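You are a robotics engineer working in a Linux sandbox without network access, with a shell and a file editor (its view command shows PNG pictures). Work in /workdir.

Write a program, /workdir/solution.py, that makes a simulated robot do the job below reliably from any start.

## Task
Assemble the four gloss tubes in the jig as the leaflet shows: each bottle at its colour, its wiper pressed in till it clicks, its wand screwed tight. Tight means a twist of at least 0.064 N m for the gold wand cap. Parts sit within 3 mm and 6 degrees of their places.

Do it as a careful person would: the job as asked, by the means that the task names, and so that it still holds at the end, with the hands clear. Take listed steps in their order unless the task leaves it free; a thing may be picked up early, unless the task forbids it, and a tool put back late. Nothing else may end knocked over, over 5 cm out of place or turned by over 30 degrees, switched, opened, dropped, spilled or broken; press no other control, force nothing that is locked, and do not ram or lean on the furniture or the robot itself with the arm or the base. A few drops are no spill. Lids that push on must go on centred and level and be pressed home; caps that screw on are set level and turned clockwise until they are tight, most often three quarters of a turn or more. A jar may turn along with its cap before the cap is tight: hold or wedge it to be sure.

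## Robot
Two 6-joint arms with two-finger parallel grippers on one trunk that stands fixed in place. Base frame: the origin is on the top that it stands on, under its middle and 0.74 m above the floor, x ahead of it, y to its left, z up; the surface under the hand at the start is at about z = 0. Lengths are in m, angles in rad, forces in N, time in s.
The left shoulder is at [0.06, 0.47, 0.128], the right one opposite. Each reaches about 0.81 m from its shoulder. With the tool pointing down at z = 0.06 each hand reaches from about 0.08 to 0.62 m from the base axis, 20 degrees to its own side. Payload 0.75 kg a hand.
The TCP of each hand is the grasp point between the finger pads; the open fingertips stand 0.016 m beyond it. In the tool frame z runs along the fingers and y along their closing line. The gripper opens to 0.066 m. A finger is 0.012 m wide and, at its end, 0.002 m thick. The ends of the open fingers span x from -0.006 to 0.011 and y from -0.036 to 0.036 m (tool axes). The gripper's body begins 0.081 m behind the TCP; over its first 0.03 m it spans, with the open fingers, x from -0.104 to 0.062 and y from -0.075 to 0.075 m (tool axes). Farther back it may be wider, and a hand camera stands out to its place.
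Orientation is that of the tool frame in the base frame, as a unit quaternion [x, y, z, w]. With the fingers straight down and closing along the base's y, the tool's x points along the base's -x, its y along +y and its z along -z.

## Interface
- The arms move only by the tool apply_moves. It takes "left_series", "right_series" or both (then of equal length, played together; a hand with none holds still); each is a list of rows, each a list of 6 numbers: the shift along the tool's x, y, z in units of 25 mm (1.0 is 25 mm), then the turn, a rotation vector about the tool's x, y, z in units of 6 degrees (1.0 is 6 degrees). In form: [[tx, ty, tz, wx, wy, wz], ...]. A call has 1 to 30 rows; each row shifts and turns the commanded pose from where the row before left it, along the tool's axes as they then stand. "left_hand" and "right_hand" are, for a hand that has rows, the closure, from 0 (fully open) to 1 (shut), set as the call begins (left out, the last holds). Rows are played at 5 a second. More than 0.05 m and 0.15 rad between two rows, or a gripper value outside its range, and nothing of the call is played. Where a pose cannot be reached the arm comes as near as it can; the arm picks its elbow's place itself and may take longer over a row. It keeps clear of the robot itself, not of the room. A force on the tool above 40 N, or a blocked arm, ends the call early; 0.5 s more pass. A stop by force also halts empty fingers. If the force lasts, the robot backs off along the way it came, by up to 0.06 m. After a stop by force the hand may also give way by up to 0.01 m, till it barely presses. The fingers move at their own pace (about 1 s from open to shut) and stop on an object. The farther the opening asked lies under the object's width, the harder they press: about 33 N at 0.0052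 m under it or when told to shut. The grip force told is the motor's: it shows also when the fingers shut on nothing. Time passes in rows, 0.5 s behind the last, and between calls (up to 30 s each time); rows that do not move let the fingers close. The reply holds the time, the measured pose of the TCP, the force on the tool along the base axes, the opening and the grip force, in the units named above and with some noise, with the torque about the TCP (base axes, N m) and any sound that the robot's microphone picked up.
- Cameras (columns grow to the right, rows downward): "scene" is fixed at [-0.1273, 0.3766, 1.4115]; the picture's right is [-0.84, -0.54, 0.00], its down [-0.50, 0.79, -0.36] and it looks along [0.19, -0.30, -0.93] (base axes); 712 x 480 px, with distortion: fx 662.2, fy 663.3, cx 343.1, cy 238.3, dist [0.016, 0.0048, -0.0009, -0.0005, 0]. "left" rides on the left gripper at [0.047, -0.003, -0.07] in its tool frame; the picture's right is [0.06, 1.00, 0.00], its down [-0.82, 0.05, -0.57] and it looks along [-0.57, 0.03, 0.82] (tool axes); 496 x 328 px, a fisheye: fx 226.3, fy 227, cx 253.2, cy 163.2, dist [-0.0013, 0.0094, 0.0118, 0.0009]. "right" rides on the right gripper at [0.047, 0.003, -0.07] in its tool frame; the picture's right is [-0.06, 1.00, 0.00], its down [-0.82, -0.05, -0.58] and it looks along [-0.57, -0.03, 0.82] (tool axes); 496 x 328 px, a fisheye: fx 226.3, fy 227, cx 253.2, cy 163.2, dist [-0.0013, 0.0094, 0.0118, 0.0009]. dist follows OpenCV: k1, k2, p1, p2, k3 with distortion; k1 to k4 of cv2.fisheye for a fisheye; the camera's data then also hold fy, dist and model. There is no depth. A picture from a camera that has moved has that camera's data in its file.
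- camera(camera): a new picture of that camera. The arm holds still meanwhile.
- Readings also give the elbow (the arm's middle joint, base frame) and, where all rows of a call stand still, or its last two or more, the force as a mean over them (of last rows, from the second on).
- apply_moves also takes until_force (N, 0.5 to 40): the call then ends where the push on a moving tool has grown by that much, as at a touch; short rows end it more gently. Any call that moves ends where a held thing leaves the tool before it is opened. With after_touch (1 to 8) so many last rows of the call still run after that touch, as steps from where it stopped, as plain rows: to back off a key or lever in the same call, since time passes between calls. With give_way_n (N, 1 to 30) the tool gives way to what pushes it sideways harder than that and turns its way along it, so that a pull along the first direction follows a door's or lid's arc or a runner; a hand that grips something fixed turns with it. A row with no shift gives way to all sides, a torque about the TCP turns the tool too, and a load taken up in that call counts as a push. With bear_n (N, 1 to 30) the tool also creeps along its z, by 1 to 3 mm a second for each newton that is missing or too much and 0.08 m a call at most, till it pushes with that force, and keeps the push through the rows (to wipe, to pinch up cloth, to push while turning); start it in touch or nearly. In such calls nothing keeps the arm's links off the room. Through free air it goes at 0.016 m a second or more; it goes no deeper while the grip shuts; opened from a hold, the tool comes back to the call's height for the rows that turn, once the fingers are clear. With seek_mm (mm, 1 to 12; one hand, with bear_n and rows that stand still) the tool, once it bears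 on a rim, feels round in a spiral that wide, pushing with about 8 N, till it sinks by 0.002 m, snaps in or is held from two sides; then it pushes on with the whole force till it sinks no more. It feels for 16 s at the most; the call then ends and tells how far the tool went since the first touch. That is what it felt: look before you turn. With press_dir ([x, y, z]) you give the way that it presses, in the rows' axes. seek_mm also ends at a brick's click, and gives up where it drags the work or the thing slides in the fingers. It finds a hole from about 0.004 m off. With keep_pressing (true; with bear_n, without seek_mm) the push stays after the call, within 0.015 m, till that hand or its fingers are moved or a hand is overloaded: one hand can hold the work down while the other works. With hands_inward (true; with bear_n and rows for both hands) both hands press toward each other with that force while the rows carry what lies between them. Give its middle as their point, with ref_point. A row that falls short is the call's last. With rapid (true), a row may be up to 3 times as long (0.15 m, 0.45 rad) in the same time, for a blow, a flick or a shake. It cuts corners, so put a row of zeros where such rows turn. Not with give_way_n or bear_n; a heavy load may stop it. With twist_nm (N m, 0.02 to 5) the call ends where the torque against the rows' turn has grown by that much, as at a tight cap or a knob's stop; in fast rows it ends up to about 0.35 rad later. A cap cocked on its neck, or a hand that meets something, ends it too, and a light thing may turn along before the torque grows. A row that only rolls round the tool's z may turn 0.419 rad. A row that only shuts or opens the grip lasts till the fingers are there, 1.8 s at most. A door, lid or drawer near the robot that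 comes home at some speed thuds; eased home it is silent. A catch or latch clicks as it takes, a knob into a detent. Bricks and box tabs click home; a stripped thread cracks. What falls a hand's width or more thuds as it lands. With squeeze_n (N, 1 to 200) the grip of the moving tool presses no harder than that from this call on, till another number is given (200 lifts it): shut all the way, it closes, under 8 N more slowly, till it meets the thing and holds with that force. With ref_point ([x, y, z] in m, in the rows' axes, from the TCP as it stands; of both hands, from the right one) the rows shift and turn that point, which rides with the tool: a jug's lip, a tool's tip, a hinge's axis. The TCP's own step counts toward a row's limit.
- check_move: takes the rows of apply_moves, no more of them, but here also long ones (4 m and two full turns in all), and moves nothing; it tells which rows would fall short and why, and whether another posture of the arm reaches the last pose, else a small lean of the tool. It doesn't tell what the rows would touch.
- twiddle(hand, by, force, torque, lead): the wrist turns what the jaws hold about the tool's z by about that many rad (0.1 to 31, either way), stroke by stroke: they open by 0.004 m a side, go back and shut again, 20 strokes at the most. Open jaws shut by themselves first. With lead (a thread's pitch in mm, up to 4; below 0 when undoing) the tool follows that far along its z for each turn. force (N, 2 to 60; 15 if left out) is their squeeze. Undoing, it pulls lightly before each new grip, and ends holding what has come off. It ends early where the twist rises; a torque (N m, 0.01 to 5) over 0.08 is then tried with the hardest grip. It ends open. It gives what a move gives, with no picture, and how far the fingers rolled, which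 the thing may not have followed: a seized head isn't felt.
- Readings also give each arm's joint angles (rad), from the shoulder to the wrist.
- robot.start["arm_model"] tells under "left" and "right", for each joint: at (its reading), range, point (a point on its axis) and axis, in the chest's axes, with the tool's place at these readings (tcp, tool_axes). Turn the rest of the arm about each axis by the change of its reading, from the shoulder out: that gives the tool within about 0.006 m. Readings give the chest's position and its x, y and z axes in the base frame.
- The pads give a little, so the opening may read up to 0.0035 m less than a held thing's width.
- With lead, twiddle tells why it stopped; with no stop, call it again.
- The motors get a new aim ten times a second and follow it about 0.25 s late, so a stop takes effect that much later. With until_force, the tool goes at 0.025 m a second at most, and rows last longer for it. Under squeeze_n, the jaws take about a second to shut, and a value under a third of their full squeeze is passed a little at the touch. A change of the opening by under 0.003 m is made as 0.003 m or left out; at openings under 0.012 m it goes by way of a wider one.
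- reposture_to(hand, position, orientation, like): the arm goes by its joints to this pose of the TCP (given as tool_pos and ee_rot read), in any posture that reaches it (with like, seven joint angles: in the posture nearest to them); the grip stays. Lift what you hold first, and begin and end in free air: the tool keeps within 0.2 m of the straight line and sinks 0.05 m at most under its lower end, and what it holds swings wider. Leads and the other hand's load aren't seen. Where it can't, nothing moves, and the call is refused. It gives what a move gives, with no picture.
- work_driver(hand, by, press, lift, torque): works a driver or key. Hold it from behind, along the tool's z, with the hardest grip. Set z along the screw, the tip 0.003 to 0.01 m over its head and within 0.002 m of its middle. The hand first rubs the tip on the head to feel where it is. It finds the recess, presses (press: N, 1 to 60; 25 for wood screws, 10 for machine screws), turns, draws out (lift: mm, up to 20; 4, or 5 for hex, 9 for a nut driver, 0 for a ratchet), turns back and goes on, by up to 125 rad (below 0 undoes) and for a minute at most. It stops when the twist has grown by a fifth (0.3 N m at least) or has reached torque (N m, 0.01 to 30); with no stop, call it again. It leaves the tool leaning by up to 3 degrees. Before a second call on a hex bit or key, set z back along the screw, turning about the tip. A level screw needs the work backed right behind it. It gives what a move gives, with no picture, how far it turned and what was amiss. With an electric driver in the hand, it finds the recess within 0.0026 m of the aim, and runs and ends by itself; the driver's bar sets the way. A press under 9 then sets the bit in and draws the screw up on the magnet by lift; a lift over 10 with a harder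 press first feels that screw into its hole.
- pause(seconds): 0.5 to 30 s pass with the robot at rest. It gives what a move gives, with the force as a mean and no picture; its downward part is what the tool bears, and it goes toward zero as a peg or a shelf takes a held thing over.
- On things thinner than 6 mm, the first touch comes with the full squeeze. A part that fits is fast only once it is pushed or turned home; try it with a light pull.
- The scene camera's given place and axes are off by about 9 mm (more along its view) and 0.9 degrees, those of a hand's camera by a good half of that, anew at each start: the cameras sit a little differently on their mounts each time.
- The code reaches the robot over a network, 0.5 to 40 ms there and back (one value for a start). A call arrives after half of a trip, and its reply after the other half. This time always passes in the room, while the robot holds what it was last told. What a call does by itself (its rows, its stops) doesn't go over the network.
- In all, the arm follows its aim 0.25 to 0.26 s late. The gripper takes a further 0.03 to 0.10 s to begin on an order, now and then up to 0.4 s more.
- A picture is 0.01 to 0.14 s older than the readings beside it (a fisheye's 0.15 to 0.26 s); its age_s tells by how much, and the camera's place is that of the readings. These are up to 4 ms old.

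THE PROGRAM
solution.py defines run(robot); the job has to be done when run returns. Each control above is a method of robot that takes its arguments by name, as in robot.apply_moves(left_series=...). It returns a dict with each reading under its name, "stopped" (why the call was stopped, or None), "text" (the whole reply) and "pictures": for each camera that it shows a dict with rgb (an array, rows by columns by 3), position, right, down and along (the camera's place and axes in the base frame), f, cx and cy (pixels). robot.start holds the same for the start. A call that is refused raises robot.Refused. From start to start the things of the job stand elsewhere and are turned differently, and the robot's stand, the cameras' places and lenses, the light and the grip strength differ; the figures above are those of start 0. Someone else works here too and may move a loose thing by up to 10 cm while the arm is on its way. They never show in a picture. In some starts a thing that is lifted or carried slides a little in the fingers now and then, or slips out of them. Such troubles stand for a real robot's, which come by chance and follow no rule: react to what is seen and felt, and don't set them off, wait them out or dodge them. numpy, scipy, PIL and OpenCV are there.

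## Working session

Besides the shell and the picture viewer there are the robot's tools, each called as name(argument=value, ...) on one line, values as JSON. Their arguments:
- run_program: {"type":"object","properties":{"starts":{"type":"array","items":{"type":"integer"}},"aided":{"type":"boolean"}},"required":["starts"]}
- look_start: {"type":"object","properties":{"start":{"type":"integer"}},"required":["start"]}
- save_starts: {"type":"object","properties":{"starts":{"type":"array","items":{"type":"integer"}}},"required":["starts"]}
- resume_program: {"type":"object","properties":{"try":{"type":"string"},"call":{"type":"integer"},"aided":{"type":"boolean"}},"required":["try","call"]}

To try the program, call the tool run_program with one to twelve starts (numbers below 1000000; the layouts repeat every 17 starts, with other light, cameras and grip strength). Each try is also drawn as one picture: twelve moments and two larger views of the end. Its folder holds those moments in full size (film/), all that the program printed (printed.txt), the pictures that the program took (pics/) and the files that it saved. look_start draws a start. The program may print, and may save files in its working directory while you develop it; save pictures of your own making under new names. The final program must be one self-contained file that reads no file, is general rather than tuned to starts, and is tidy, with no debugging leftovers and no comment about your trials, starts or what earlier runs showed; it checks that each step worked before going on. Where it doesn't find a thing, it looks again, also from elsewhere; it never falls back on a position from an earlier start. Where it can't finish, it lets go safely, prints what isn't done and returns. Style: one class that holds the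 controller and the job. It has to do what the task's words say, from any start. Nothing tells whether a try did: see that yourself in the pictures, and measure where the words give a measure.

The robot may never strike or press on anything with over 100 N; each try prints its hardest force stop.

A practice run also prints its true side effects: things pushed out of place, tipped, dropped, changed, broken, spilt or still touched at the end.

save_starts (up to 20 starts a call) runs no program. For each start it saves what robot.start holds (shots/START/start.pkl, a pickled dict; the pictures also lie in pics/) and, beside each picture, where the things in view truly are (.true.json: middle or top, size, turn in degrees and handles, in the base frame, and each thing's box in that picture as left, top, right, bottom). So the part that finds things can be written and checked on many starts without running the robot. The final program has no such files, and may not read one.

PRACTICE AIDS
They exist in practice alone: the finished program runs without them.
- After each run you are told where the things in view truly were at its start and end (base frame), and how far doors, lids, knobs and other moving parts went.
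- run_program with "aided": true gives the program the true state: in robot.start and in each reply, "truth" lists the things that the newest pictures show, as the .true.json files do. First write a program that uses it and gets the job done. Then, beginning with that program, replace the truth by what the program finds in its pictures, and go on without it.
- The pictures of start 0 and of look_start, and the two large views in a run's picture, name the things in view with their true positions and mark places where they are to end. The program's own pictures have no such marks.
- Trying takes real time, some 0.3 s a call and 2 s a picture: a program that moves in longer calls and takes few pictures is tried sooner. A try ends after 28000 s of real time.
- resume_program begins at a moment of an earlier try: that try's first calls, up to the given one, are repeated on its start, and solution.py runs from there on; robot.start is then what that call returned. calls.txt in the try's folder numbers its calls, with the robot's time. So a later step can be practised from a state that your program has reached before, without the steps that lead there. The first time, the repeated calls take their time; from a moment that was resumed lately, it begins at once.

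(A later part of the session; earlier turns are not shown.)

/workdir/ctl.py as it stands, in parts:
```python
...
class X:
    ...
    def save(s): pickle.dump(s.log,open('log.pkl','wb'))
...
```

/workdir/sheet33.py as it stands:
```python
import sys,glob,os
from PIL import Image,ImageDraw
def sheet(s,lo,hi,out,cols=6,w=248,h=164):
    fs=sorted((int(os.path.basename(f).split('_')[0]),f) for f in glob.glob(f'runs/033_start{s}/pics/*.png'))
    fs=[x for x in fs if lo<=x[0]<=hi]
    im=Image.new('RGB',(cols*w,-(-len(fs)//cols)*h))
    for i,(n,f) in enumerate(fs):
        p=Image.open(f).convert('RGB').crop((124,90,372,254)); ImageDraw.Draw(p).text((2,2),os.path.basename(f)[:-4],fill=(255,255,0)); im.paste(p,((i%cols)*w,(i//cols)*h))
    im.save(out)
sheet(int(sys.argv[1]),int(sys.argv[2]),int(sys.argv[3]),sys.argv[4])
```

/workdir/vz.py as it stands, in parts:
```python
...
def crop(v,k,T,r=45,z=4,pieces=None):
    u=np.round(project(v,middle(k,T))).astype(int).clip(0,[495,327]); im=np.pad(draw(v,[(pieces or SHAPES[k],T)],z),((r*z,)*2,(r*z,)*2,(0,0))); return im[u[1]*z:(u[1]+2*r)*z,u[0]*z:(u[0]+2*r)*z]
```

run_program(starts=[133,134,135,136,137,138,139,140,141,142], aided=false)

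```text
start 133: the program ran to its end; ended at 1325 s after 984 calls; force stops 0; side effects: none; picture: runs/036_start133/film.png
truly, at the start (base frame, m): capping jig middle [0.218, 0.073, 0.017], turned -90.0 degrees; pink gloss bottle middle [0.331, 0.205, 0.037], turned 47.0 degrees; red gloss bottle middle [0.195, 0.358, 0.043], turned -92.0 degrees; orange gloss bottle middle [0.193, 0.294, 0.043], turned -92.0 degrees; purple gloss bottle middle [0.259, 0.356, 0.043], turned -92.0 degrees; neck wiper middle [0.036, -0.095, 0.006], turned -31.0 degrees; gold wand cap middle [0.322, -0.155, 0.01], turned -117.0 degrees; neck wiper middle [0.029, -0.239, 0.006], turned 150.0 degrees; gold wand cap middle [0.381, -0.209, 0.011], turned -108.0 degrees; neck wiper middle [0.19, -0.184, 0.014], turned -54.0 degrees; gold wand cap middle [0.306, 0.003, 0.01], turned -100.0 degrees; neck wiper middle [0.13, -0.33, 0.006], turned -61.0 degrees; gold wand cap middle [0.249, -0.134, 0.018], turned -90.0 degrees; wand rack middle [0.238, -0.198, 0.034], turned -90.0 degrees; gloss tube leaflet middle [0.496, 0.055, 0.133], turned -85.0 degrees; black air hose middle [0.393, -0.295, 0.004]
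truly, at the end (base frame, m): capping jig middle [0.218, 0.073, 0.017], turned -90.0 degrees; pink gloss bottle middle [0.226, 0.16, 0.047], turned -1.0 degrees; red gloss bottle middle [0.226, 0.102, 0.047], turned -90.0 degrees; orange gloss bottle middle [0.226, 0.044, 0.047], turned -90.0 degrees; purple gloss bottle middle [0.226, -0.014, 0.047], turned -91.0 degrees; gold wand cap middle [0.226, 0.044, 0.061], turned -49.0 degrees; gold wand cap middle [0.226, 0.102, 0.061], turned 160.0 degrees; gold wand cap middle [0.226, -0.014, 0.061], turned 43.0 degrees; gold wand cap middle [0.226, 0.16, 0.061], turned -142.0 degrees; bottle board middle [0.226, 0.325, 0.008], turned -92.0 degrees; black hose plug middle [0.371, -0.407, 0.007], turned 0.0 degrees; wand rack middle [0.238, -0.198, 0.034], turned -90.0 degrees; blue air hose middle [0.393, 0.44, 0.004]; black air hose middle [0.393, -0.295, 0.004]; black hose plug middle [0.415, -0.407, 0.007], turned 0.0 degrees; black hose plug middle [0.456, -0.407, 0.007], turned 0.0 degrees
Setback: the wiper doesn't show straight in the red tube
The purple tube is finished.
The orange tube is finished.
The red tube is finished.
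The pink tube is finished.

start 134: the program ran to its end; ended at 1461 s after 1130 calls; force stops 0; side effects: none; picture: runs/036_start134/film.png
truly, at the start (base frame, m): capping jig middle [0.218, 0.023, 0.017], turned -90.0 degrees; pink gloss bottle middle [0.319, 0.192, 0.037], turned -113.0 degrees; red gloss bottle middle [0.183, 0.297, 0.043], turned -83.0 degrees; orange gloss bottle middle [0.191, 0.234, 0.043], turned -83.0 degrees; purple gloss bottle middle [0.247, 0.305, 0.043], turned -83.0 degrees; neck wiper middle [0.146, -0.174, 0.006], turned -155.0 degrees; gold wand cap middle [0.304, 0.05, 0.01], turned 83.0 degrees; neck wiper middle [0.208, -0.205, 0.014], turned -134.0 degrees; gold wand cap middle [0.248, -0.164, 0.018], turned 72.0 degrees; neck wiper middle [0.111, -0.216, 0.006], turned -161.0 degrees; gold wand cap middle [0.232, -0.352, 0.011], turned -129.0 degrees; neck wiper middle [0.085, -0.349, 0.006], turned -102.0 degrees; gold wand cap middle [0.311, -0.336, 0.011], turned 150.0 degrees; gloss tube leaflet middle [0.494, 0.037, 0.133], turned -87.0 degrees; wand rack middle [0.238, -0.248, 0.034], turned -90.0 degrees; black air hose middle [0.393, -0.345, 0.004]
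truly, at the end (base frame, m): capping jig middle [0.218, 0.023, 0.017], turned -90.0 degrees; pink gloss bottle middle [0.226, 0.11, 0.047], turned -91.0 degrees; red gloss bottle middle [0.226, 0.052, 0.047], turned -91.0 degrees; orange gloss bottle middle [0.226, -0.006, 0.047], turned -91.0 degrees; purple gloss bottle middle [0.226, -0.064, 0.047], turned 179.0 degrees; gold wand cap middle [0.226, -0.006, 0.061], turned -14.0 degrees; gold wand cap middle [0.226, 0.11, 0.061], turned 149.0 degrees; gold wand cap middle [0.226, -0.064, 0.061], turned -143.0 degrees; gold wand cap middle [0.226, 0.052, 0.061], turned -57.0 degrees; wand rack middle [0.24, -0.246, 0.034], turned -91.0 degrees; bottle board middle [0.218, 0.272, 0.008], turned -83.0 degrees; blue air hose middle [0.393, 0.391, 0.004]; black air hose middle [0.393, -0.345, 0.004]; black hose plug middle [0.371, -0.457, 0.007], turned 0.0 degrees; black hose plug middle [0.415, -0.457, 0.007], turned 0.0 degrees; blue air hose middle [0.478, 0.391, 0.004]
Setback: the wiper doesn't show straight in the orange tube
Setback: the wiper is not where it was
Setback: the wiper doesn't show straight in the red tube
The purple tube is finished.
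The orange tube is finished.
The red tube is finished.
The pink tube is finished.

start 135: the program ran to its end; ended at 1288 s after 1013 calls; force stops 0; side effects: none; picture: runs/036_start135/film.png
truly, at the start (base frame, m): capping jig middle [0.268, 0.073, 0.017], turned -90.0 degrees; pink gloss bottle middle [0.364, 0.163, 0.037], turned 87.0 degrees; red gloss bottle middle [0.159, 0.359, 0.037], turned 19.0 degrees; orange gloss bottle middle [0.119, 0.154, 0.037], turned -103.0 degrees; purple gloss bottle middle [0.323, 0.348, 0.043], turned -93.0 degrees; neck wiper middle [0.26, -0.145, 0.014], turned -109.0 degrees; gold wand cap middle [0.228, -0.115, 0.015], turned 169.0 degrees; neck wiper middle [0.123, -0.289, 0.006], turned -116.0 degrees; gold wand cap middle [0.27, -0.07, 0.01], turned 173.0 degrees; neck wiper middle [0.182, -0.215, 0.006], turned -85.0 degrees; gold wand cap middle [0.36, 0.074, 0.01], turned -113.0 degrees; neck wiper middle [0.167, -0.274, 0.006], turned 77.0 degrees; gold wand cap middle [0.297, -0.32, 0.019], turned -167.0 degrees; gloss tube leaflet middle [0.528, 0.048, 0.133], turned -89.0 degrees; wand rack middle [0.288, -0.198, 0.034], turned -90.0 degrees; black air hose middle [0.443, -0.295, 0.004]
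truly, at the end (base frame, m): capping jig middle [0.268, 0.073, 0.017], turned -90.0 degrees; pink gloss bottle middle [0.276, 0.16, 0.047], turned 89.0 degrees; red gloss bottle middle [0.276, 0.102, 0.047], turned -90.0 degrees; orange gloss bottle middle [0.276, 0.044, 0.047], turned -90.0 degrees; purple gloss bottle middle [0.276, -0.014, 0.047], turned 180.0 degrees; gold wand cap middle [0.276, 0.044, 0.061], turned -89.0 degrees; gold wand cap middle [0.276, 0.16, 0.061], turned -173.0 degrees; gold wand cap middle [0.276, -0.014, 0.061], turned 151.0 degrees; gold wand cap middle [0.276, 0.102, 0.061], turned -139.0 degrees; bottle board middle [0.289, 0.318, 0.008], turned -92.0 degrees; wand rack middle [0.288, -0.198, 0.034], turned -90.0 degrees; black hose plug middle [0.421, -0.407, 0.007], turned 0.0 degrees; blue air hose middle [0.443, 0.44, 0.004]; black air hose middle [0.443, -0.295, 0.004]; black hose plug middle [0.465, -0.407, 0.007], turned 0.0 degrees; blue hose plug middle [0.421, 0.552, 0.007], turned 180.0 degrees
Setback: the wiper doesn't show straight in the red tube
The purple tube is finished.
The orange tube is finished.
The red tube is finished.
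The pink tube is finished.

start 136: the program ran to its end; ended at 1202 s after 959 calls; force stops 0; side effects: none; picture: runs/036_start136/film.png
truly, at the start (base frame, m): capping jig middle [0.318, 0.023, 0.017], turned -90.0 degrees; pink gloss bottle middle [0.382, 0.236, 0.043], turned -86.0 degrees; red gloss bottle middle [0.236, 0.378, 0.037], turned -124.0 degrees; orange gloss bottle middle [0.121, 0.184, 0.037], turned -49.0 degrees; purple gloss bottle middle [0.378, 0.3, 0.043], turned -86.0 degrees; neck wiper middle [0.232, -0.13, 0.006], turned -175.0 degrees; gold wand cap middle [0.453, 0.039, 0.011], turned -47.0 degrees; neck wiper middle [0.213, -0.211, 0.006], turned 19.0 degrees; gold wand cap middle [0.254, -0.407, 0.011], turned -107.0 degrees; neck wiper middle [0.13, -0.359, 0.006], turned 173.0 degrees; gold wand cap middle [0.438, -0.169, 0.011], turned -150.0 degrees; neck wiper middle [0.254, -0.297, 0.006], turned -138.0 degrees; gold wand cap middle [0.448, -0.388, 0.011], turned -138.0 degrees; wand rack middle [0.338, -0.248, 0.034], turned -90.0 degrees; black air hose middle [0.493, -0.345, 0.004]; bottle board middle [0.348, 0.266, 0.008], turned -86.0 degrees
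truly, at the end (base frame, m): capping jig middle [0.318, 0.023, 0.017], turned -90.0 degrees; pink gloss bottle middle [0.326, 0.11, 0.047], turned -91.0 degrees; red gloss bottle middle [0.326, 0.052, 0.047], turned -91.0 degrees; orange gloss bottle middle [0.326, -0.006, 0.047], turned 1.0 degrees; purple gloss bottle middle [0.326, -0.064, 0.047], turned 179.0 degrees; gold wand cap middle [0.326, -0.064, 0.061], turned 170.0 degrees; gold wand cap middle [0.326, -0.006, 0.061], turned 153.0 degrees; gold wand cap middle [0.326, 0.11, 0.061], turned 169.0 degrees; gold wand cap middle [0.326, 0.052, 0.061], turned 171.0 degrees; wand rack middle [0.338, -0.248, 0.034], turned -90.0 degrees; bottle board middle [0.346, 0.266, 0.008], turned -86.0 degrees; black hose plug middle [0.471, -0.457, 0.007], turned 0.0 degrees; blue air hose middle [0.493, 0.391, 0.004]; black air hose middle [0.493, -0.345, 0.004]; blue hose plug middle [0.471, 0.502, 0.007], turned 180.0 degrees; black hose plug middle [0.515, -0.457, 0.007], turned 0.0 degrees
Setback: the wiper is not where it was
Setback: the wiper doesn't show straight in the red tube
The purple tube is finished.
The orange tube is finished.
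The red tube is finished.
The pink tube is finished.

start 137: the program ran to its end; ended at 1112 s after 878 calls; force stops 0; side effects: none; picture: runs/036_start137/film.png
truly, at the start (base frame, m): capping jig middle [0.268, 0.073, 0.017], turned -90.0 degrees; pink gloss bottle middle [0.319, 0.282, 0.043], turned -95.0 degrees; red gloss bottle middle [0.16, 0.344, 0.037], turned 138.0 degrees; orange gloss bottle middle [0.131, 0.113, 0.037], turned 90.0 degrees; purple gloss bottle middle [0.324, 0.346, 0.043], turned -95.0 degrees; neck wiper middle [0.187, -0.089, 0.006], turned -141.0 degrees; gold wand cap middle [0.374, -0.282, 0.011], turned -143.0 degrees; neck wiper middle [0.158, -0.194, 0.006], turned -57.0 degrees; gold wand cap middle [0.35, -0.035, 0.011], turned -14.0 degrees; neck wiper middle [0.199, -0.238, 0.006], turned -110.0 degrees; gold wand cap middle [0.407, -0.265, 0.011], turned 67.0 degrees; neck wiper middle [0.212, -0.334, 0.006], turned -154.0 degrees; gold wand cap middle [0.377, -0.154, 0.01], turned 129.0 degrees; wand rack middle [0.288, -0.198, 0.034], turned -90.0 degrees; gloss tube leaflet middle [0.518, 0.072, 0.133], turned -90.0 degrees; black air hose middle [0.443, -0.295, 0.004]
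truly, at the end (base frame, m): capping jig middle [0.268, 0.073, 0.017], turned -90.0 degrees; pink gloss bottle middle [0.276, 0.16, 0.047], turned -91.0 degrees; red gloss bottle middle [0.276, 0.102, 0.047], turned 180.0 degrees; orange gloss bottle middle [0.276, 0.044, 0.047], turned 90.0 degrees; purple gloss bottle middle [0.276, -0.014, 0.047], turned 179.0 degrees; gold wand cap middle [0.276, -0.014, 0.061], turned -64.0 degrees; gold wand cap middle [0.276, 0.044, 0.061], turned 172.0 degrees; gold wand cap middle [0.276, 0.16, 0.061], turned 23.0 degrees; gold wand cap middle [0.276, 0.102, 0.061], turned -149.0 degrees; bottle board middle [0.288, 0.317, 0.008], turned -95.0 degrees; wand rack middle [0.288, -0.198, 0.034], turned -90.0 degrees; black hose plug middle [0.421, -0.407, 0.007], turned 0.0 degrees; blue air hose middle [0.443, 0.441, 0.004]; black air hose middle [0.443, -0.295, 0.004]; black hose plug middle [0.465, -0.407, 0.007], turned 0.0 degrees; blue hose plug middle [0.421, 0.552, 0.007], turned 180.0 degrees
The purple tube is finished.
The orange tube is finished.
The red tube is finished.
The pink tube is finished.

start 138: the program ran to its end; ended at 1206 s after 962 calls; force stops 0; side effects: none; picture: runs/036_start138/film.png
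truly, at the start (base frame, m): capping jig middle [0.268, 0.073, 0.017], turned -90.0 degrees; pink gloss bottle middle [0.393, 0.169, 0.037], turned -35.0 degrees; red gloss bottle middle [0.257, 0.358, 0.043], turned -95.0 degrees; orange gloss bottle middle [0.251, 0.295, 0.043], turned -95.0 degrees; purple gloss bottle middle [0.321, 0.353, 0.043], turned -95.0 degrees; neck wiper middle [0.083, -0.139, 0.006], turned -16.0 degrees; gold wand cap middle [0.307, -0.344, 0.011], turned 157.0 degrees; neck wiper middle [0.146, -0.232, 0.006], turned -161.0 degrees; gold wand cap middle [0.37, -0.164, 0.01], turned -78.0 degrees; neck wiper middle [0.115, -0.279, 0.006], turned 179.0 degrees; gold wand cap middle [0.223, -0.359, 0.01], turned -174.0 degrees; neck wiper middle [0.187, -0.205, 0.006], turned -102.0 degrees; gold wand cap middle [0.124, -0.081, 0.01], turned 71.0 degrees; gloss tube leaflet middle [0.557, 0.052, 0.133], turned -95.0 degrees; wand rack middle [0.288, -0.198, 0.034], turned -90.0 degrees; bottle board middle [0.286, 0.324, 0.008], turned -95.0 degrees
truly, at the end (base frame, m): capping jig middle [0.268, 0.073, 0.017], turned -90.0 degrees; pink gloss bottle middle [0.276, 0.16, 0.047], turned -91.0 degrees; red gloss bottle middle [0.276, 0.102, 0.047], turned -90.0 degrees; orange gloss bottle middle [0.276, 0.044, 0.047], turned -90.0 degrees; purple gloss bottle middle [0.276, -0.014, 0.047], turned 179.0 degrees; gold wand cap middle [0.276, 0.102, 0.061], turned -133.0 degrees; gold wand cap middle [0.276, 0.16, 0.061], turned 170.0 degrees; gold wand cap middle [0.276, 0.044, 0.061], turned -149.0 degrees; gold wand cap middle [0.276, -0.014, 0.061], turned -152.0 degrees; bottle board middle [0.283, 0.324, 0.008], turned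 -95.0 degrees; wand rack middle [0.288, -0.198, 0.034], turned -90.0 degrees; black hose plug middle [0.421, -0.407, 0.007], turned 0.0 degrees; blue air hose middle [0.443, 0.44, 0.004]; black air hose middle [0.443, -0.295, 0.004]; black hose plug middle [0.465, -0.407, 0.007], turned 0.0 degrees; blue hose plug middle [0.421, 0.552, 0.007], turned 180.0 degrees
Setback: the wand is not where it was
The purple tube is finished.
The orange tube is finished.
The red tube is finished.
The pink tube is finished.

start 139: the program ran to its end; ended at 1105 s after 902 calls; force stops 0; side effects: none; picture: runs/036_start139/film.png
truly, at the start (base frame, m): capping jig middle [0.268, 0.073, 0.017], turned -90.0 degrees; pink gloss bottle middle [0.383, 0.367, 0.037], turned -17.0 degrees; red gloss bottle middle [0.248, 0.468, 0.037], turned -122.0 degrees; orange gloss bottle middle [0.256, 0.291, 0.043], turned -85.0 degrees; purple gloss bottle middle [0.314, 0.36, 0.043], turned -85.0 degrees; neck wiper middle [0.164, -0.044, 0.006], turned -7.0 degrees; gold wand cap middle [0.404, 0.089, 0.012], turned 136.0 degrees; neck wiper middle [0.146, -0.172, 0.006], turned 100.0 degrees; gold wand cap middle [0.363, -0.292, 0.012], turned 128.0 degrees; neck wiper middle [0.152, -0.281, 0.006], turned -119.0 degrees; gold wand cap middle [0.366, -0.36, 0.011], turned 35.0 degrees; neck wiper middle [0.253, -0.276, 0.014], turned -90.0 degrees; gold wand cap middle [0.349, -0.131, 0.056], turned -136.0 degrees; wand rack middle [0.288, -0.198, 0.034], turned -90.0 degrees; gloss tube leaflet middle [0.534, 0.049, 0.133], turned -102.0 degrees; bottle board middle [0.285, 0.326, 0.008], turned -85.0 degrees
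truly, at the end (base frame, m): capping jig middle [0.268, 0.073, 0.017], turned -90.0 degrees; pink gloss bottle middle [0.276, 0.16, 0.047], turned -90.0 degrees; red gloss bottle middle [0.276, 0.102, 0.047], turned 179.0 degrees; orange gloss bottle middle [0.276, 0.044, 0.047], turned -91.0 degrees; purple gloss bottle middle [0.276, -0.014, 0.047], turned 179.0 degrees; gold wand cap middle [0.276, 0.102, 0.061], turned -179.0 degrees; gold wand cap middle [0.276, 0.16, 0.061], turned 126.0 degrees; gold wand cap middle [0.276, 0.044, 0.061], turned 98.0 degrees; gold wand cap middle [0.276, -0.014, 0.061], turned -93.0 degrees; bottle board middle [0.285, 0.326, 0.008], turned -85.0 degrees; wand rack middle [0.287, -0.198, 0.034], turned -90.0 degrees; black hose plug middle [0.421, -0.407, 0.007], turned 0.0 degrees; black air hose middle [0.443, -0.295, 0.004]; blue air hose middle [0.443, 0.44, 0.004]; blue hose plug middle [0.421, 0.552, 0.007], turned 180.0 degrees; black air hose middle [0.528, -0.295, 0.004]
The purple tube is finished.
The orange tube is finished.
The red tube is finished.
The pink tube is finished.

start 140: the program ran to its end; ended at 1387 s after 1064 calls; force stops 0; side effects: none; picture: runs/036_start140/film.png
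truly, at the start (base frame, m): capping jig middle [0.268, 0.073, 0.017], turned -90.0 degrees; pink gloss bottle middle [0.354, 0.208, 0.037], turned 33.0 degrees; red gloss bottle middle [0.181, 0.391, 0.037], turned 62.0 degrees; orange gloss bottle middle [0.123, 0.296, 0.037], turned -2.0 degrees; purple gloss bottle middle [0.326, 0.357, 0.043], turned -88.0 degrees; neck wiper middle [0.16, -0.066, 0.006], turned 81.0 degrees; gold wand cap middle [0.283, -0.095, 0.011], turned 157.0 degrees; neck wiper middle [0.237, -0.2, 0.014], turned -176.0 degrees; gold wand cap middle [0.307, -0.365, 0.01], turned 144.0 degrees; neck wiper middle [0.151, -0.314, 0.006], turned 133.0 degrees; gold wand cap middle [0.371, -0.161, 0.011], turned -13.0 degrees; neck wiper middle [0.154, -0.234, 0.006], turned -95.0 degrees; gold wand cap middle [0.38, -0.336, 0.011], turned -95.0 degrees; wand rack middle [0.288, -0.198, 0.034], turned -90.0 degrees; gloss tube leaflet middle [0.539, 0.032, 0.133], turned -92.0 degrees; black air hose middle [0.443, -0.295, 0.004]
truly, at the end (base frame, m): capping jig middle [0.268, 0.073, 0.017], turned -90.0 degrees; pink gloss bottle middle [0.276, 0.16, 0.047], turned -1.0 degrees; red gloss bottle middle [0.276, 0.102, 0.047], turned 89.0 degrees; orange gloss bottle middle [0.276, 0.044, 0.047], turned -1.0 degrees; purple gloss bottle middle [0.276, -0.014, 0.047], turned 180.0 degrees; gold wand cap middle [0.276, 0.16, 0.061], turned -176.0 degrees; gold wand cap middle [0.276, -0.014, 0.061], turned 158.0 degrees; gold wand cap middle [0.276, 0.102, 0.061], turned -139.0 degrees; gold wand cap middle [0.276, 0.044, 0.061], turned -175.0 degrees; bottle board middle [0.295, 0.323, 0.008], turned -88.0 degrees; wand rack middle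 [0.288, -0.198, 0.034], turned -90.0 degrees; black hose plug middle [0.421, -0.407, 0.007], turned 0.0 degrees; black air hose middle [0.443, -0.295, 0.004]; blue air hose middle [0.443, 0.44, 0.004]; black hose plug middle [0.465, -0.407, 0.007], turned 0.0 degrees; black hose plug middle [0.506, -0.407, 0.007], turned 0.0 degrees
Setback: the wiper doesn't show straight in the orange tube
Setback: the wand is not where it was
The purple tube is finished.
The orange tube is finished.
The red tube is finished.
The pink tube is finished.

start 141: the program ran to its end; ended at 1247 s after 1001 calls; force stops 0; side effects: none; picture: runs/036_start141/film.png
truly, at the start (base frame, m): capping jig middle [0.218, 0.023, 0.017], turned -90.0 degrees; pink gloss bottle middle [0.331, 0.189, 0.037], turned -1.0 degrees; red gloss bottle middle [0.192, 0.301, 0.043], turned -83.0 degrees; orange gloss bottle middle [0.199, 0.237, 0.043], turned -83.0 degrees; purple gloss bottle middle [0.255, 0.309, 0.043], turned -83.0 degrees; neck wiper middle [0.133, -0.107, 0.006], turned 71.0 degrees; gold wand cap middle [0.372, -0.242, 0.011], turned 112.0 degrees; neck wiper middle [0.105, -0.231, 0.006], turned -34.0 degrees; gold wand cap middle [0.294, 0.096, 0.011], turned -30.0 degrees; neck wiper middle [0.108, -0.276, 0.006], turned -105.0 degrees; gold wand cap middle [0.099, -0.198, 0.011], turned 46.0 degrees; neck wiper middle [0.165, -0.301, 0.014], turned -167.0 degrees; gold wand cap middle [0.368, -0.093, 0.011], turned 30.0 degrees; gloss tube leaflet middle [0.482, 0.017, 0.133], turned -85.0 degrees; wand rack middle [0.214, -0.248, 0.034], turned -91.0 degrees; black air hose middle [0.393, -0.345, 0.004]
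truly, at the end (base frame, m): capping jig middle [0.218, 0.023, 0.017], turned -90.0 degrees; pink gloss bottle middle [0.226, 0.11, 0.047], turned -1.0 degrees; red gloss bottle middle [0.226, 0.052, 0.047], turned -91.0 degrees; orange gloss bottle middle [0.226, -0.006, 0.047], turned -91.0 degrees; purple gloss bottle middle [0.226, -0.064, 0.047], turned 179.0 degrees; gold wand cap middle [0.226, 0.11, 0.061], turned -68.0 degrees; gold wand cap middle [0.226, 0.052, 0.061], turned 54.0 degrees; gold wand cap middle [0.226, -0.006, 0.061], turned 158.0 degrees; gold wand cap middle [0.226, -0.064, 0.061], turned 66.0 degrees; wand rack middle [0.214, -0.248, 0.034], turned -91.0 degrees; bottle board middle [0.227, 0.274, 0.008], turned -83.0 degrees; blue air hose middle [0.393, 0.39, 0.004]; black air hose middle [0.393, -0.345, 0.004]; black hose plug middle [0.371, -0.457, 0.007], turned 0.0 degrees; blue hose plug middle [0.371, 0.502, 0.007], turned 180.0 degrees; black hose plug middle [0.415, -0.457, 0.007], turned 0.0 degrees
Setback: the wiper is not where it was
Setback: the right arm was stopped on its way
The purple tube is finished.
The orange tube is finished.
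The red tube is finished.
The pink tube is finished.

start 142: the program ran to its end; ended at 1194 s after 927 calls; force stops 0; side effects: none; picture: runs/036_start142/film.png
truly, at the start (base frame, m): capping jig middle [0.268, 0.073, 0.017], turned -90.0 degrees; pink gloss bottle middle [0.349, 0.194, 0.037], turned -95.0 degrees; red gloss bottle middle [0.256, 0.344, 0.043], turned -90.0 degrees; orange gloss bottle middle [0.122, 0.271, 0.037], turned 74.0 degrees; purple gloss bottle middle [0.32, 0.344, 0.043], turned -90.0 degrees; neck wiper middle [0.199, -0.134, 0.006], turned 152.0 degrees; gold wand cap middle [0.357, -0.347, 0.01], turned -25.0 degrees; neck wiper middle [0.253, -0.172, 0.014], turned -90.0 degrees; gold wand cap middle [0.268, -0.069, 0.01], turned 171.0 degrees; neck wiper middle [0.234, -0.253, 0.014], turned -32.0 degrees; gold wand cap middle [0.355, 0.11, 0.011], turned -30.0 degrees; neck wiper middle [0.25, -0.289, 0.014], turned 85.0 degrees; gold wand cap middle [0.284, -0.123, 0.019], turned 37.0 degrees; black air hose middle [0.443, -0.295, 0.004]; wand rack middle [0.288, -0.198, 0.034], turned -90.0 degrees; gloss tube leaflet middle [0.524, 0.062, 0.133], turned -99.0 degrees
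truly, at the end (base frame, m): capping jig middle [0.268, 0.073, 0.017], turned -90.0 degrees; pink gloss bottle middle [0.276, 0.16, 0.047], turned -91.0 degrees; red gloss bottle middle [0.276, 0.102, 0.047], turned -91.0 degrees; orange gloss bottle middle [0.276, 0.044, 0.047], turned 89.0 degrees; purple gloss bottle middle [0.276, -0.014, 0.047], turned 179.0 degrees; gold wand cap middle [0.276, 0.102, 0.061], turned -144.0 degrees; gold wand cap middle [0.276, 0.16, 0.061], turned -172.0 degrees; gold wand cap middle [0.276, 0.044, 0.061], turned 53.0 degrees; gold wand cap middle [0.276, -0.014, 0.061], turned -129.0 degrees; bottle board middle [0.287, 0.312, 0.008], turned -90.0 degrees; wand rack middle [0.288, -0.198, 0.034], turned -90.0 degrees; black hose plug middle [0.421, -0.407, 0.007], turned 0.0 degrees; blue air hose middle [0.443, 0.44, 0.004]; black air hose middle [0.443, -0.295, 0.004]; black hose plug middle [0.465, -0.407, 0.007], turned 0.0 degrees; blue hose plug middle [0.421, 0.552, 0.007], turned 180.0 degrees
The purple tube is finished.
The orange tube is finished.
The red tube is finished.
The pink tube is finished.
```

```bash
cd /workdir && sed -i 's/033_start/036_start/' sheet33.py && grep -n "was stopped on its way" -B14 solution.py | head -60; sed -n '/def play(/,/def glide/p' solution.py; python3 sheet33.py 141 250 620 /tmp/s141.png; python3 sheet33.py 141 620 1100 /tmp/s141b.png
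```

```text
961-                    continue
962-            gone = np.abs(path[:, None] - [begin, goal]).max(-1)
963-            needed = np.minimum((ends + care * 0.06 * np.maximum(gone - 0.03, 0)).min(1), care * 30 * MM)
964-            if np.all(self.clearance(hand, path, **options) >= needed):
965-                return corners[1:]
966-        raise Setback("no free way for the %s arm" % hand)
967-
968-    def travel(self, hand, goal, opening=None):
969-        """Goes to a posture through free air, easing in; empty fingers may change their opening on the way."""
970-        options = {} if opening is None else {hand + "_hand": 1 - opening / FULL_OPENING}
971-        corners = [self.joints(hand)] + self.route(hand, goal, max(self.opening(hand), opening or 0))
972-        left = np.abs(goal - corners[-2]).max()
973-        easing = [goal + (corners[-2] - goal) * rest / left for rest in (0.05, 0.012) if left > 1.3 * rest]
974-        if not self.follow(hand, corners[1:-1] + easing + [goal], **options):
975:            raise Setback("the %s arm was stopped on its way" % hand)
    def play(self, hand, aims, **options):
        """Sends aims as rows. Tells whether all of them were played."""
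        arm = self.arms[hand]
        for first in range(0, len(aims), 30):
            chain = np.array([arm.aim, *aims[first:first + 30]])
            steps = inv(chain[:-1]) @ chain[1:]
            rows = np.c_[steps[:, :3, 3] / (25 * MM), rotvec(steps[:, :3, :3]) / (6 * DEG)]
            self.reading = self.robot.apply_moves(**{hand + "_series": rows.tolist()}, **options)
            self.clicks += len(re.findall("heard.*(snap|click)", self.reading["text"]))
            arm.aim = chain[-1]
            if self.reading["stopped"] or "out of reach" in self.reading["text"]:
                arm.aim, arm.way = self.read_pose(hand), np.zeros(6)
                return False
        return True

    def drive(self, hand, commands, **options):
        """Takes the aim through joint commands, in rows as long as they may be."""
        aims, last = [], inverse(hand, self.arms[hand].aim)
        for command in commands:
            for count in itertools.count(1):
                chain = forward(hand, np.linspace(last, command, count + 1))
                steps = inv(chain[:-1]) @ chain[1:]
                if norm(steps[:, :3, 3], axis=1).max() < 0.045 and norm(rotvec(steps[:, :3, :3]), axis=1).max() < 0.147:
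                    break
            aims.extend(chain[1:])
            last = command
        return self.play(hand, aims, **options)

    def lag(self, hand, q):
        """How far a command must lead each joint for the joint to reach q, going its present way."""
        arm = self.arms[hand]
        lead = arm.bias + arm.play * arm.way
        lead[1] += shoulder_load(hand, q) * (0.0014 * arm.way[1] - 0.0012) + 0.002
        return lead

    def follow(self, hand, postures, learn=True, **options):
        """Leads the joints through postures against their friction; free moves teach it more of that friction."""
        arm = self.arms[hand]
        begin = last = self.joints(hand)
        commands = []
        for q in postures:
            moving = np.abs(q - last) > 0.0025
            arm.way = np.where(moving, np.sign(q - last), arm.way)
            last = np.where(moving, q, last)
            commands.append(q + self.lag(hand, q))
        done = self.drive(hand, commands, **options)
        if done and learn:
            miss = np.clip(postures[-1] - self.joints(hand), -0.01, 0.01) * (np.abs(postures[-1] - begin) > 0.005)
            arm.bias += 0.3 * miss
            arm.play = np.maximum(arm.play + 0.1 * miss * arm.way, 0.001)
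        return done

    def glide(self, hand, *poses, step=15 * MM, **options):
```

View /tmp/s141.png

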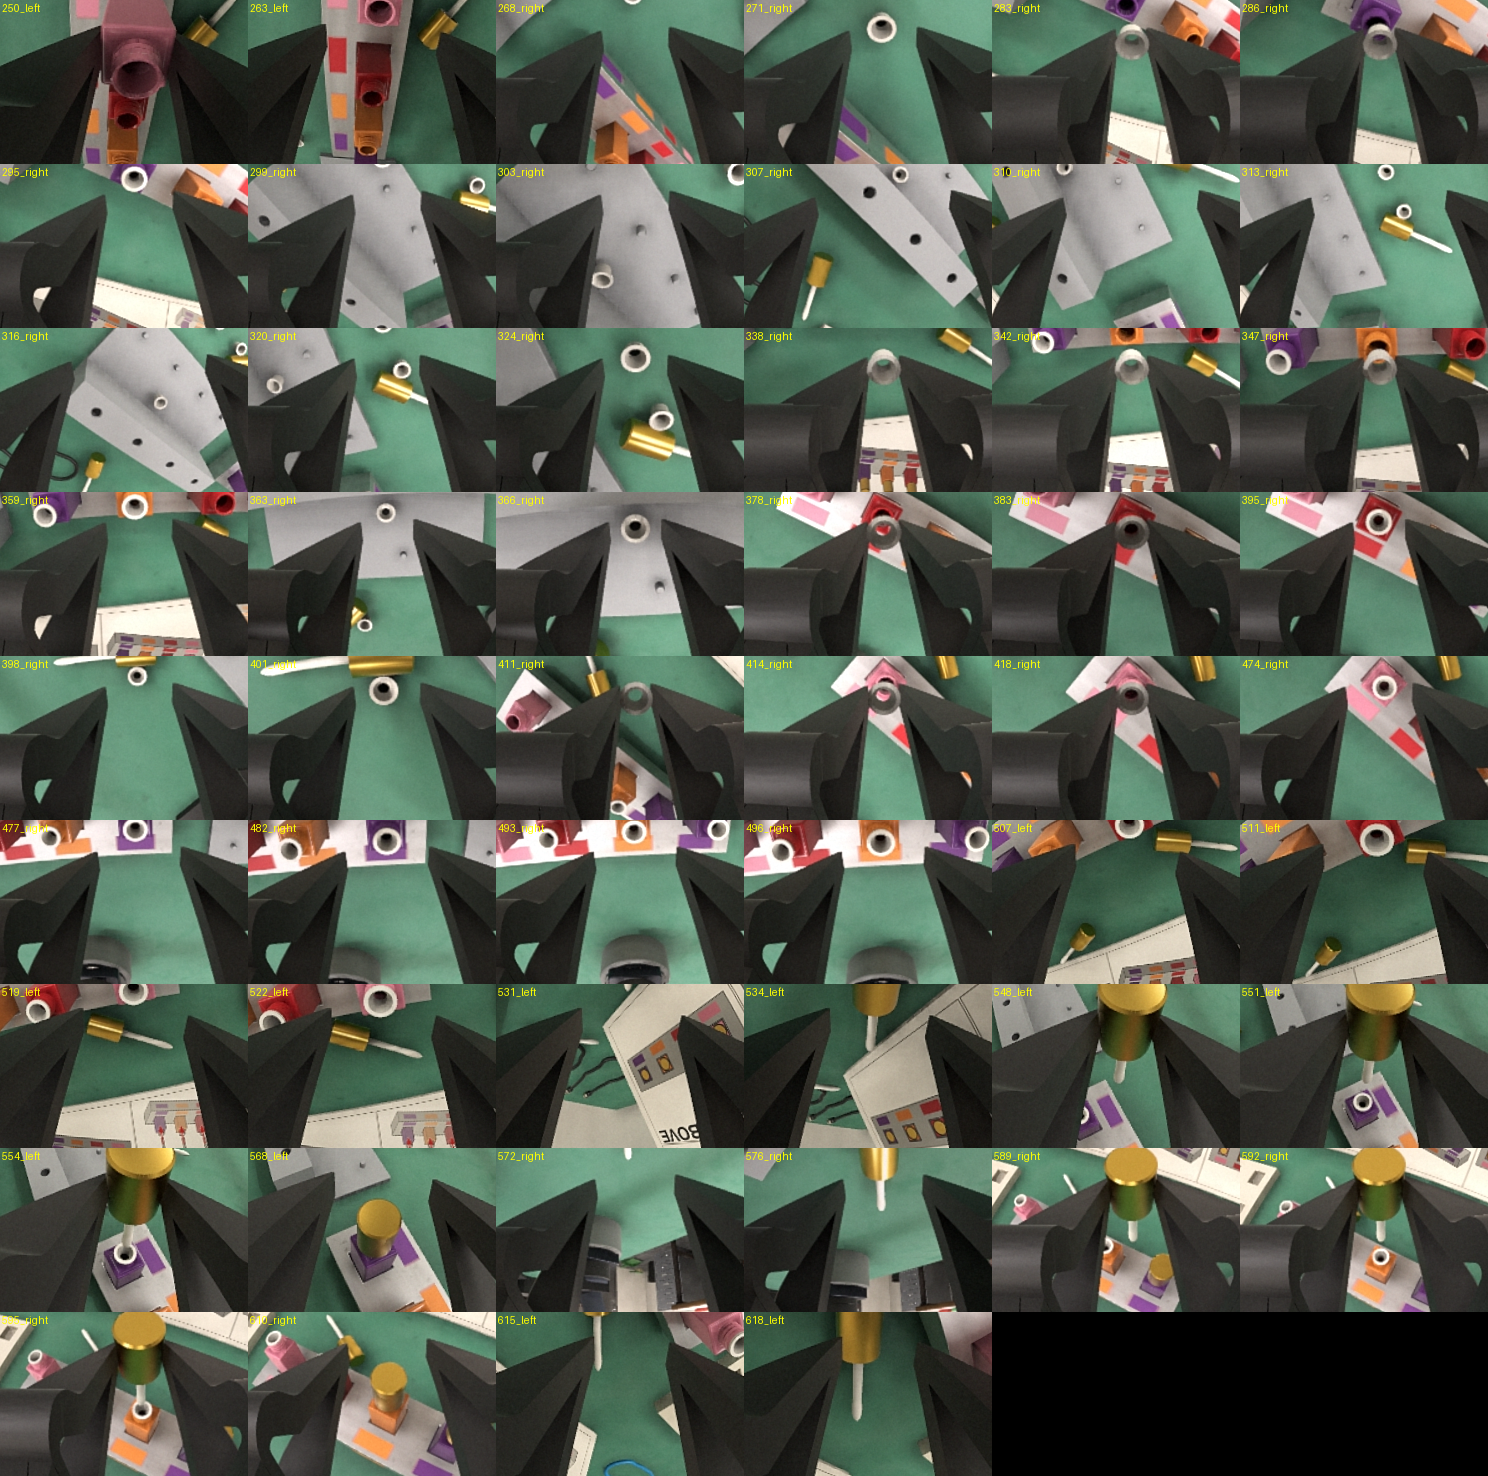

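```bash
cd /workdir && cat > sheet36.py <<'E'
import glob,os
from PIL import Image,ImageDraw
def sheet(items,out,cols=9,w=165,h=130):
    rows=[]
    for s,lo,hi in items:
        fs=sorted((int(os.path.basename(f).split('_')[0]),f) for f in glob.glob(f'runs/036_start{s}/pics/*.png'))
        fs=[(s,f) for n,f in fs if lo<=n<=hi]; rows+=fs+[None]*(-len(fs)%cols)
    im=Image.new('RGB',(cols*w,len(rows)//cols*h))
    for i,x in enumerate(rows):
        if x:
            p=Image.open(x[1]).convert('RGB').crop((170,75,170+w,75+h)); ImageDraw.Draw(p).text((2,2),'%d %s'%(x[0],os.path.basename(x[1])[:-4]),fill=(255,255,0)); im.paste(p,((i%cols)*w,(i//cols)*h))
    im.save(out)
sheet([(134,280,560),(140,280,470)],'/tmp/a.png')
sheet([(133,310,450),(135,330,460),(136,310,460)],'/tmp/b.png')
im=Image.new('RGB',(5*300,2*260))
for i,s in enumerate(range(133,143)):
    p=Image.open(sorted(glob.glob(f'runs/036_start{s}/film/*.png'))[-1]).convert('RGB'); W,H=p.size
    p=p.crop((int(W*.3),int(H*.15),int(W*.85),int(H*.86))).resize((300,260)); ImageDraw.Draw(p).text((2,2),str(s),fill=(255,255,0)); im.paste(p,(i%5*300,i//5*260))
im.save('/tmp/ends.png')
E
python3 sheet36.py; cmp solution.py runs/036_start142/solution.py && echo same-as-run
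```

```text
same-as-run
```

View /tmp/a.png

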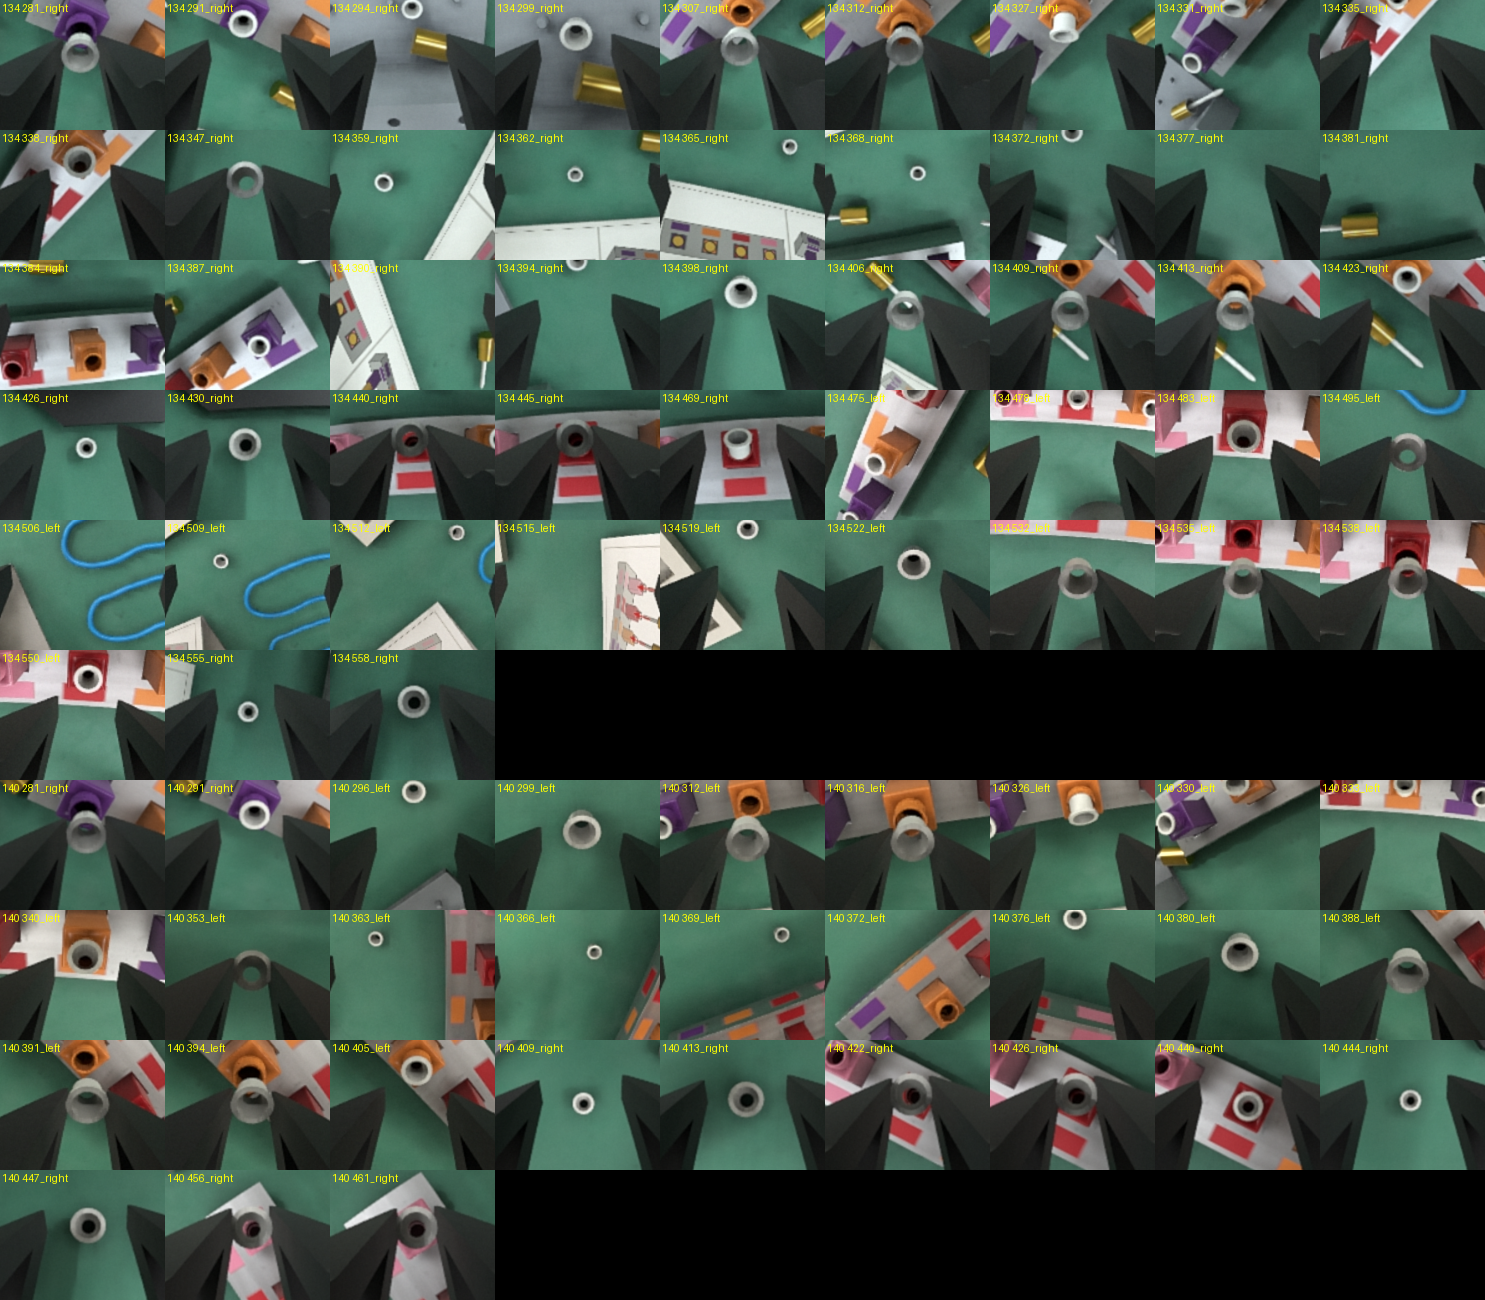

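View /tmp/b.png

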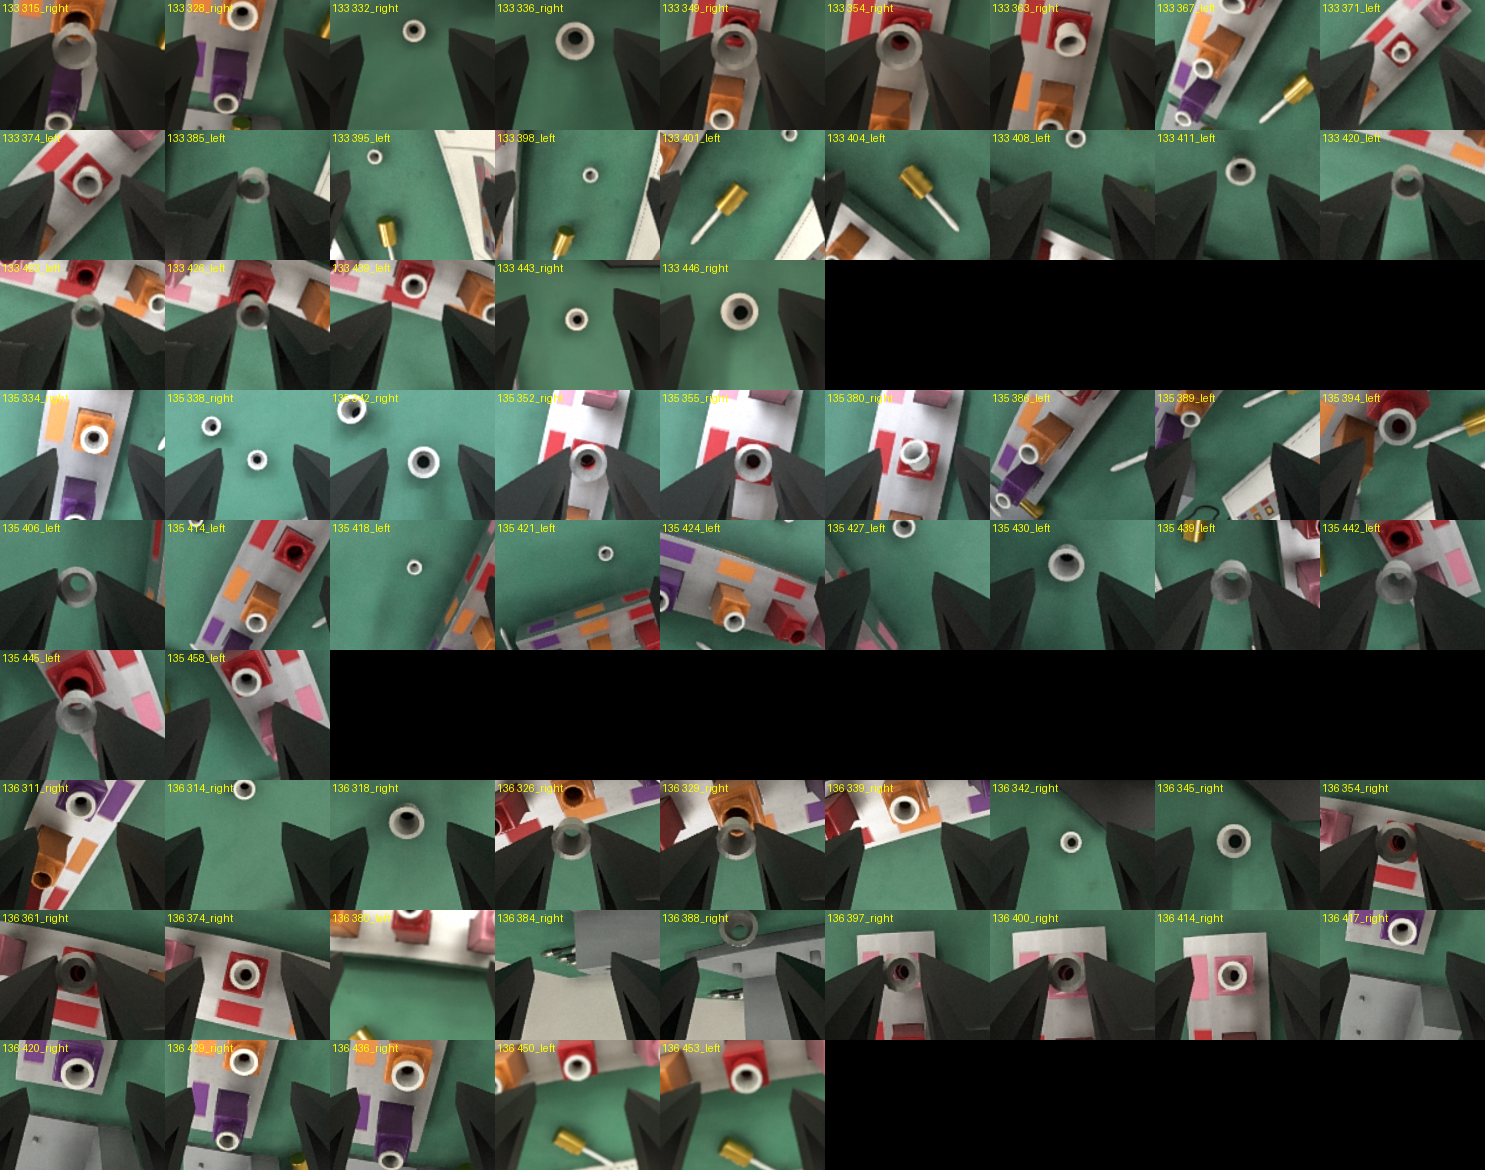

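View /tmp/ends.png

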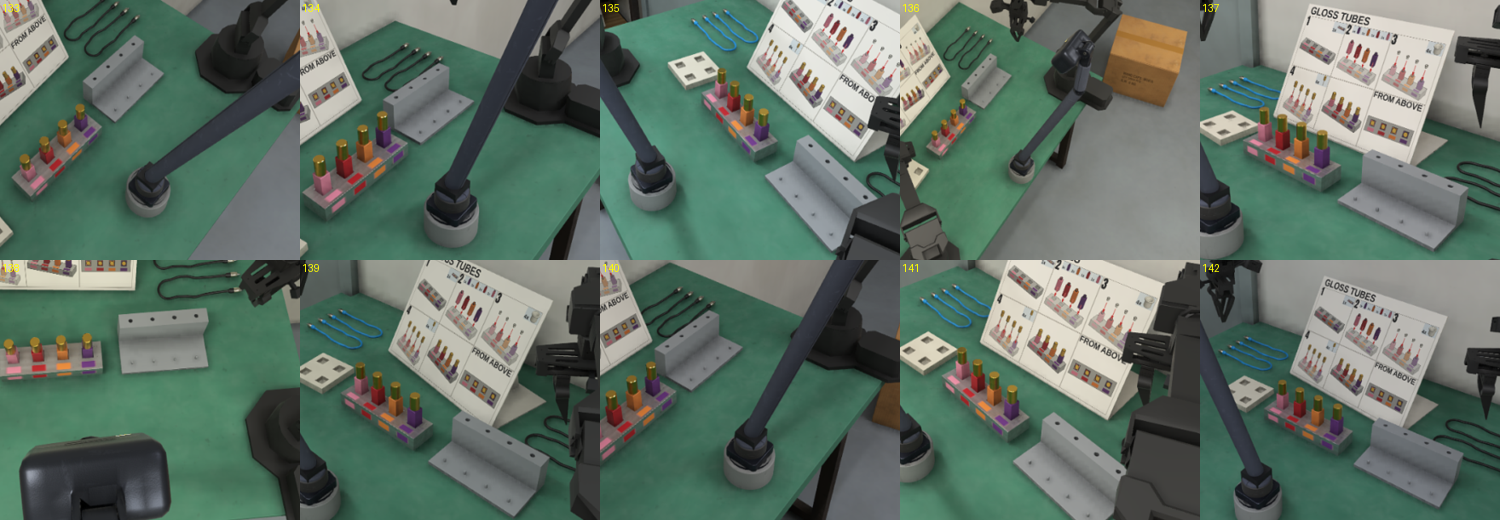

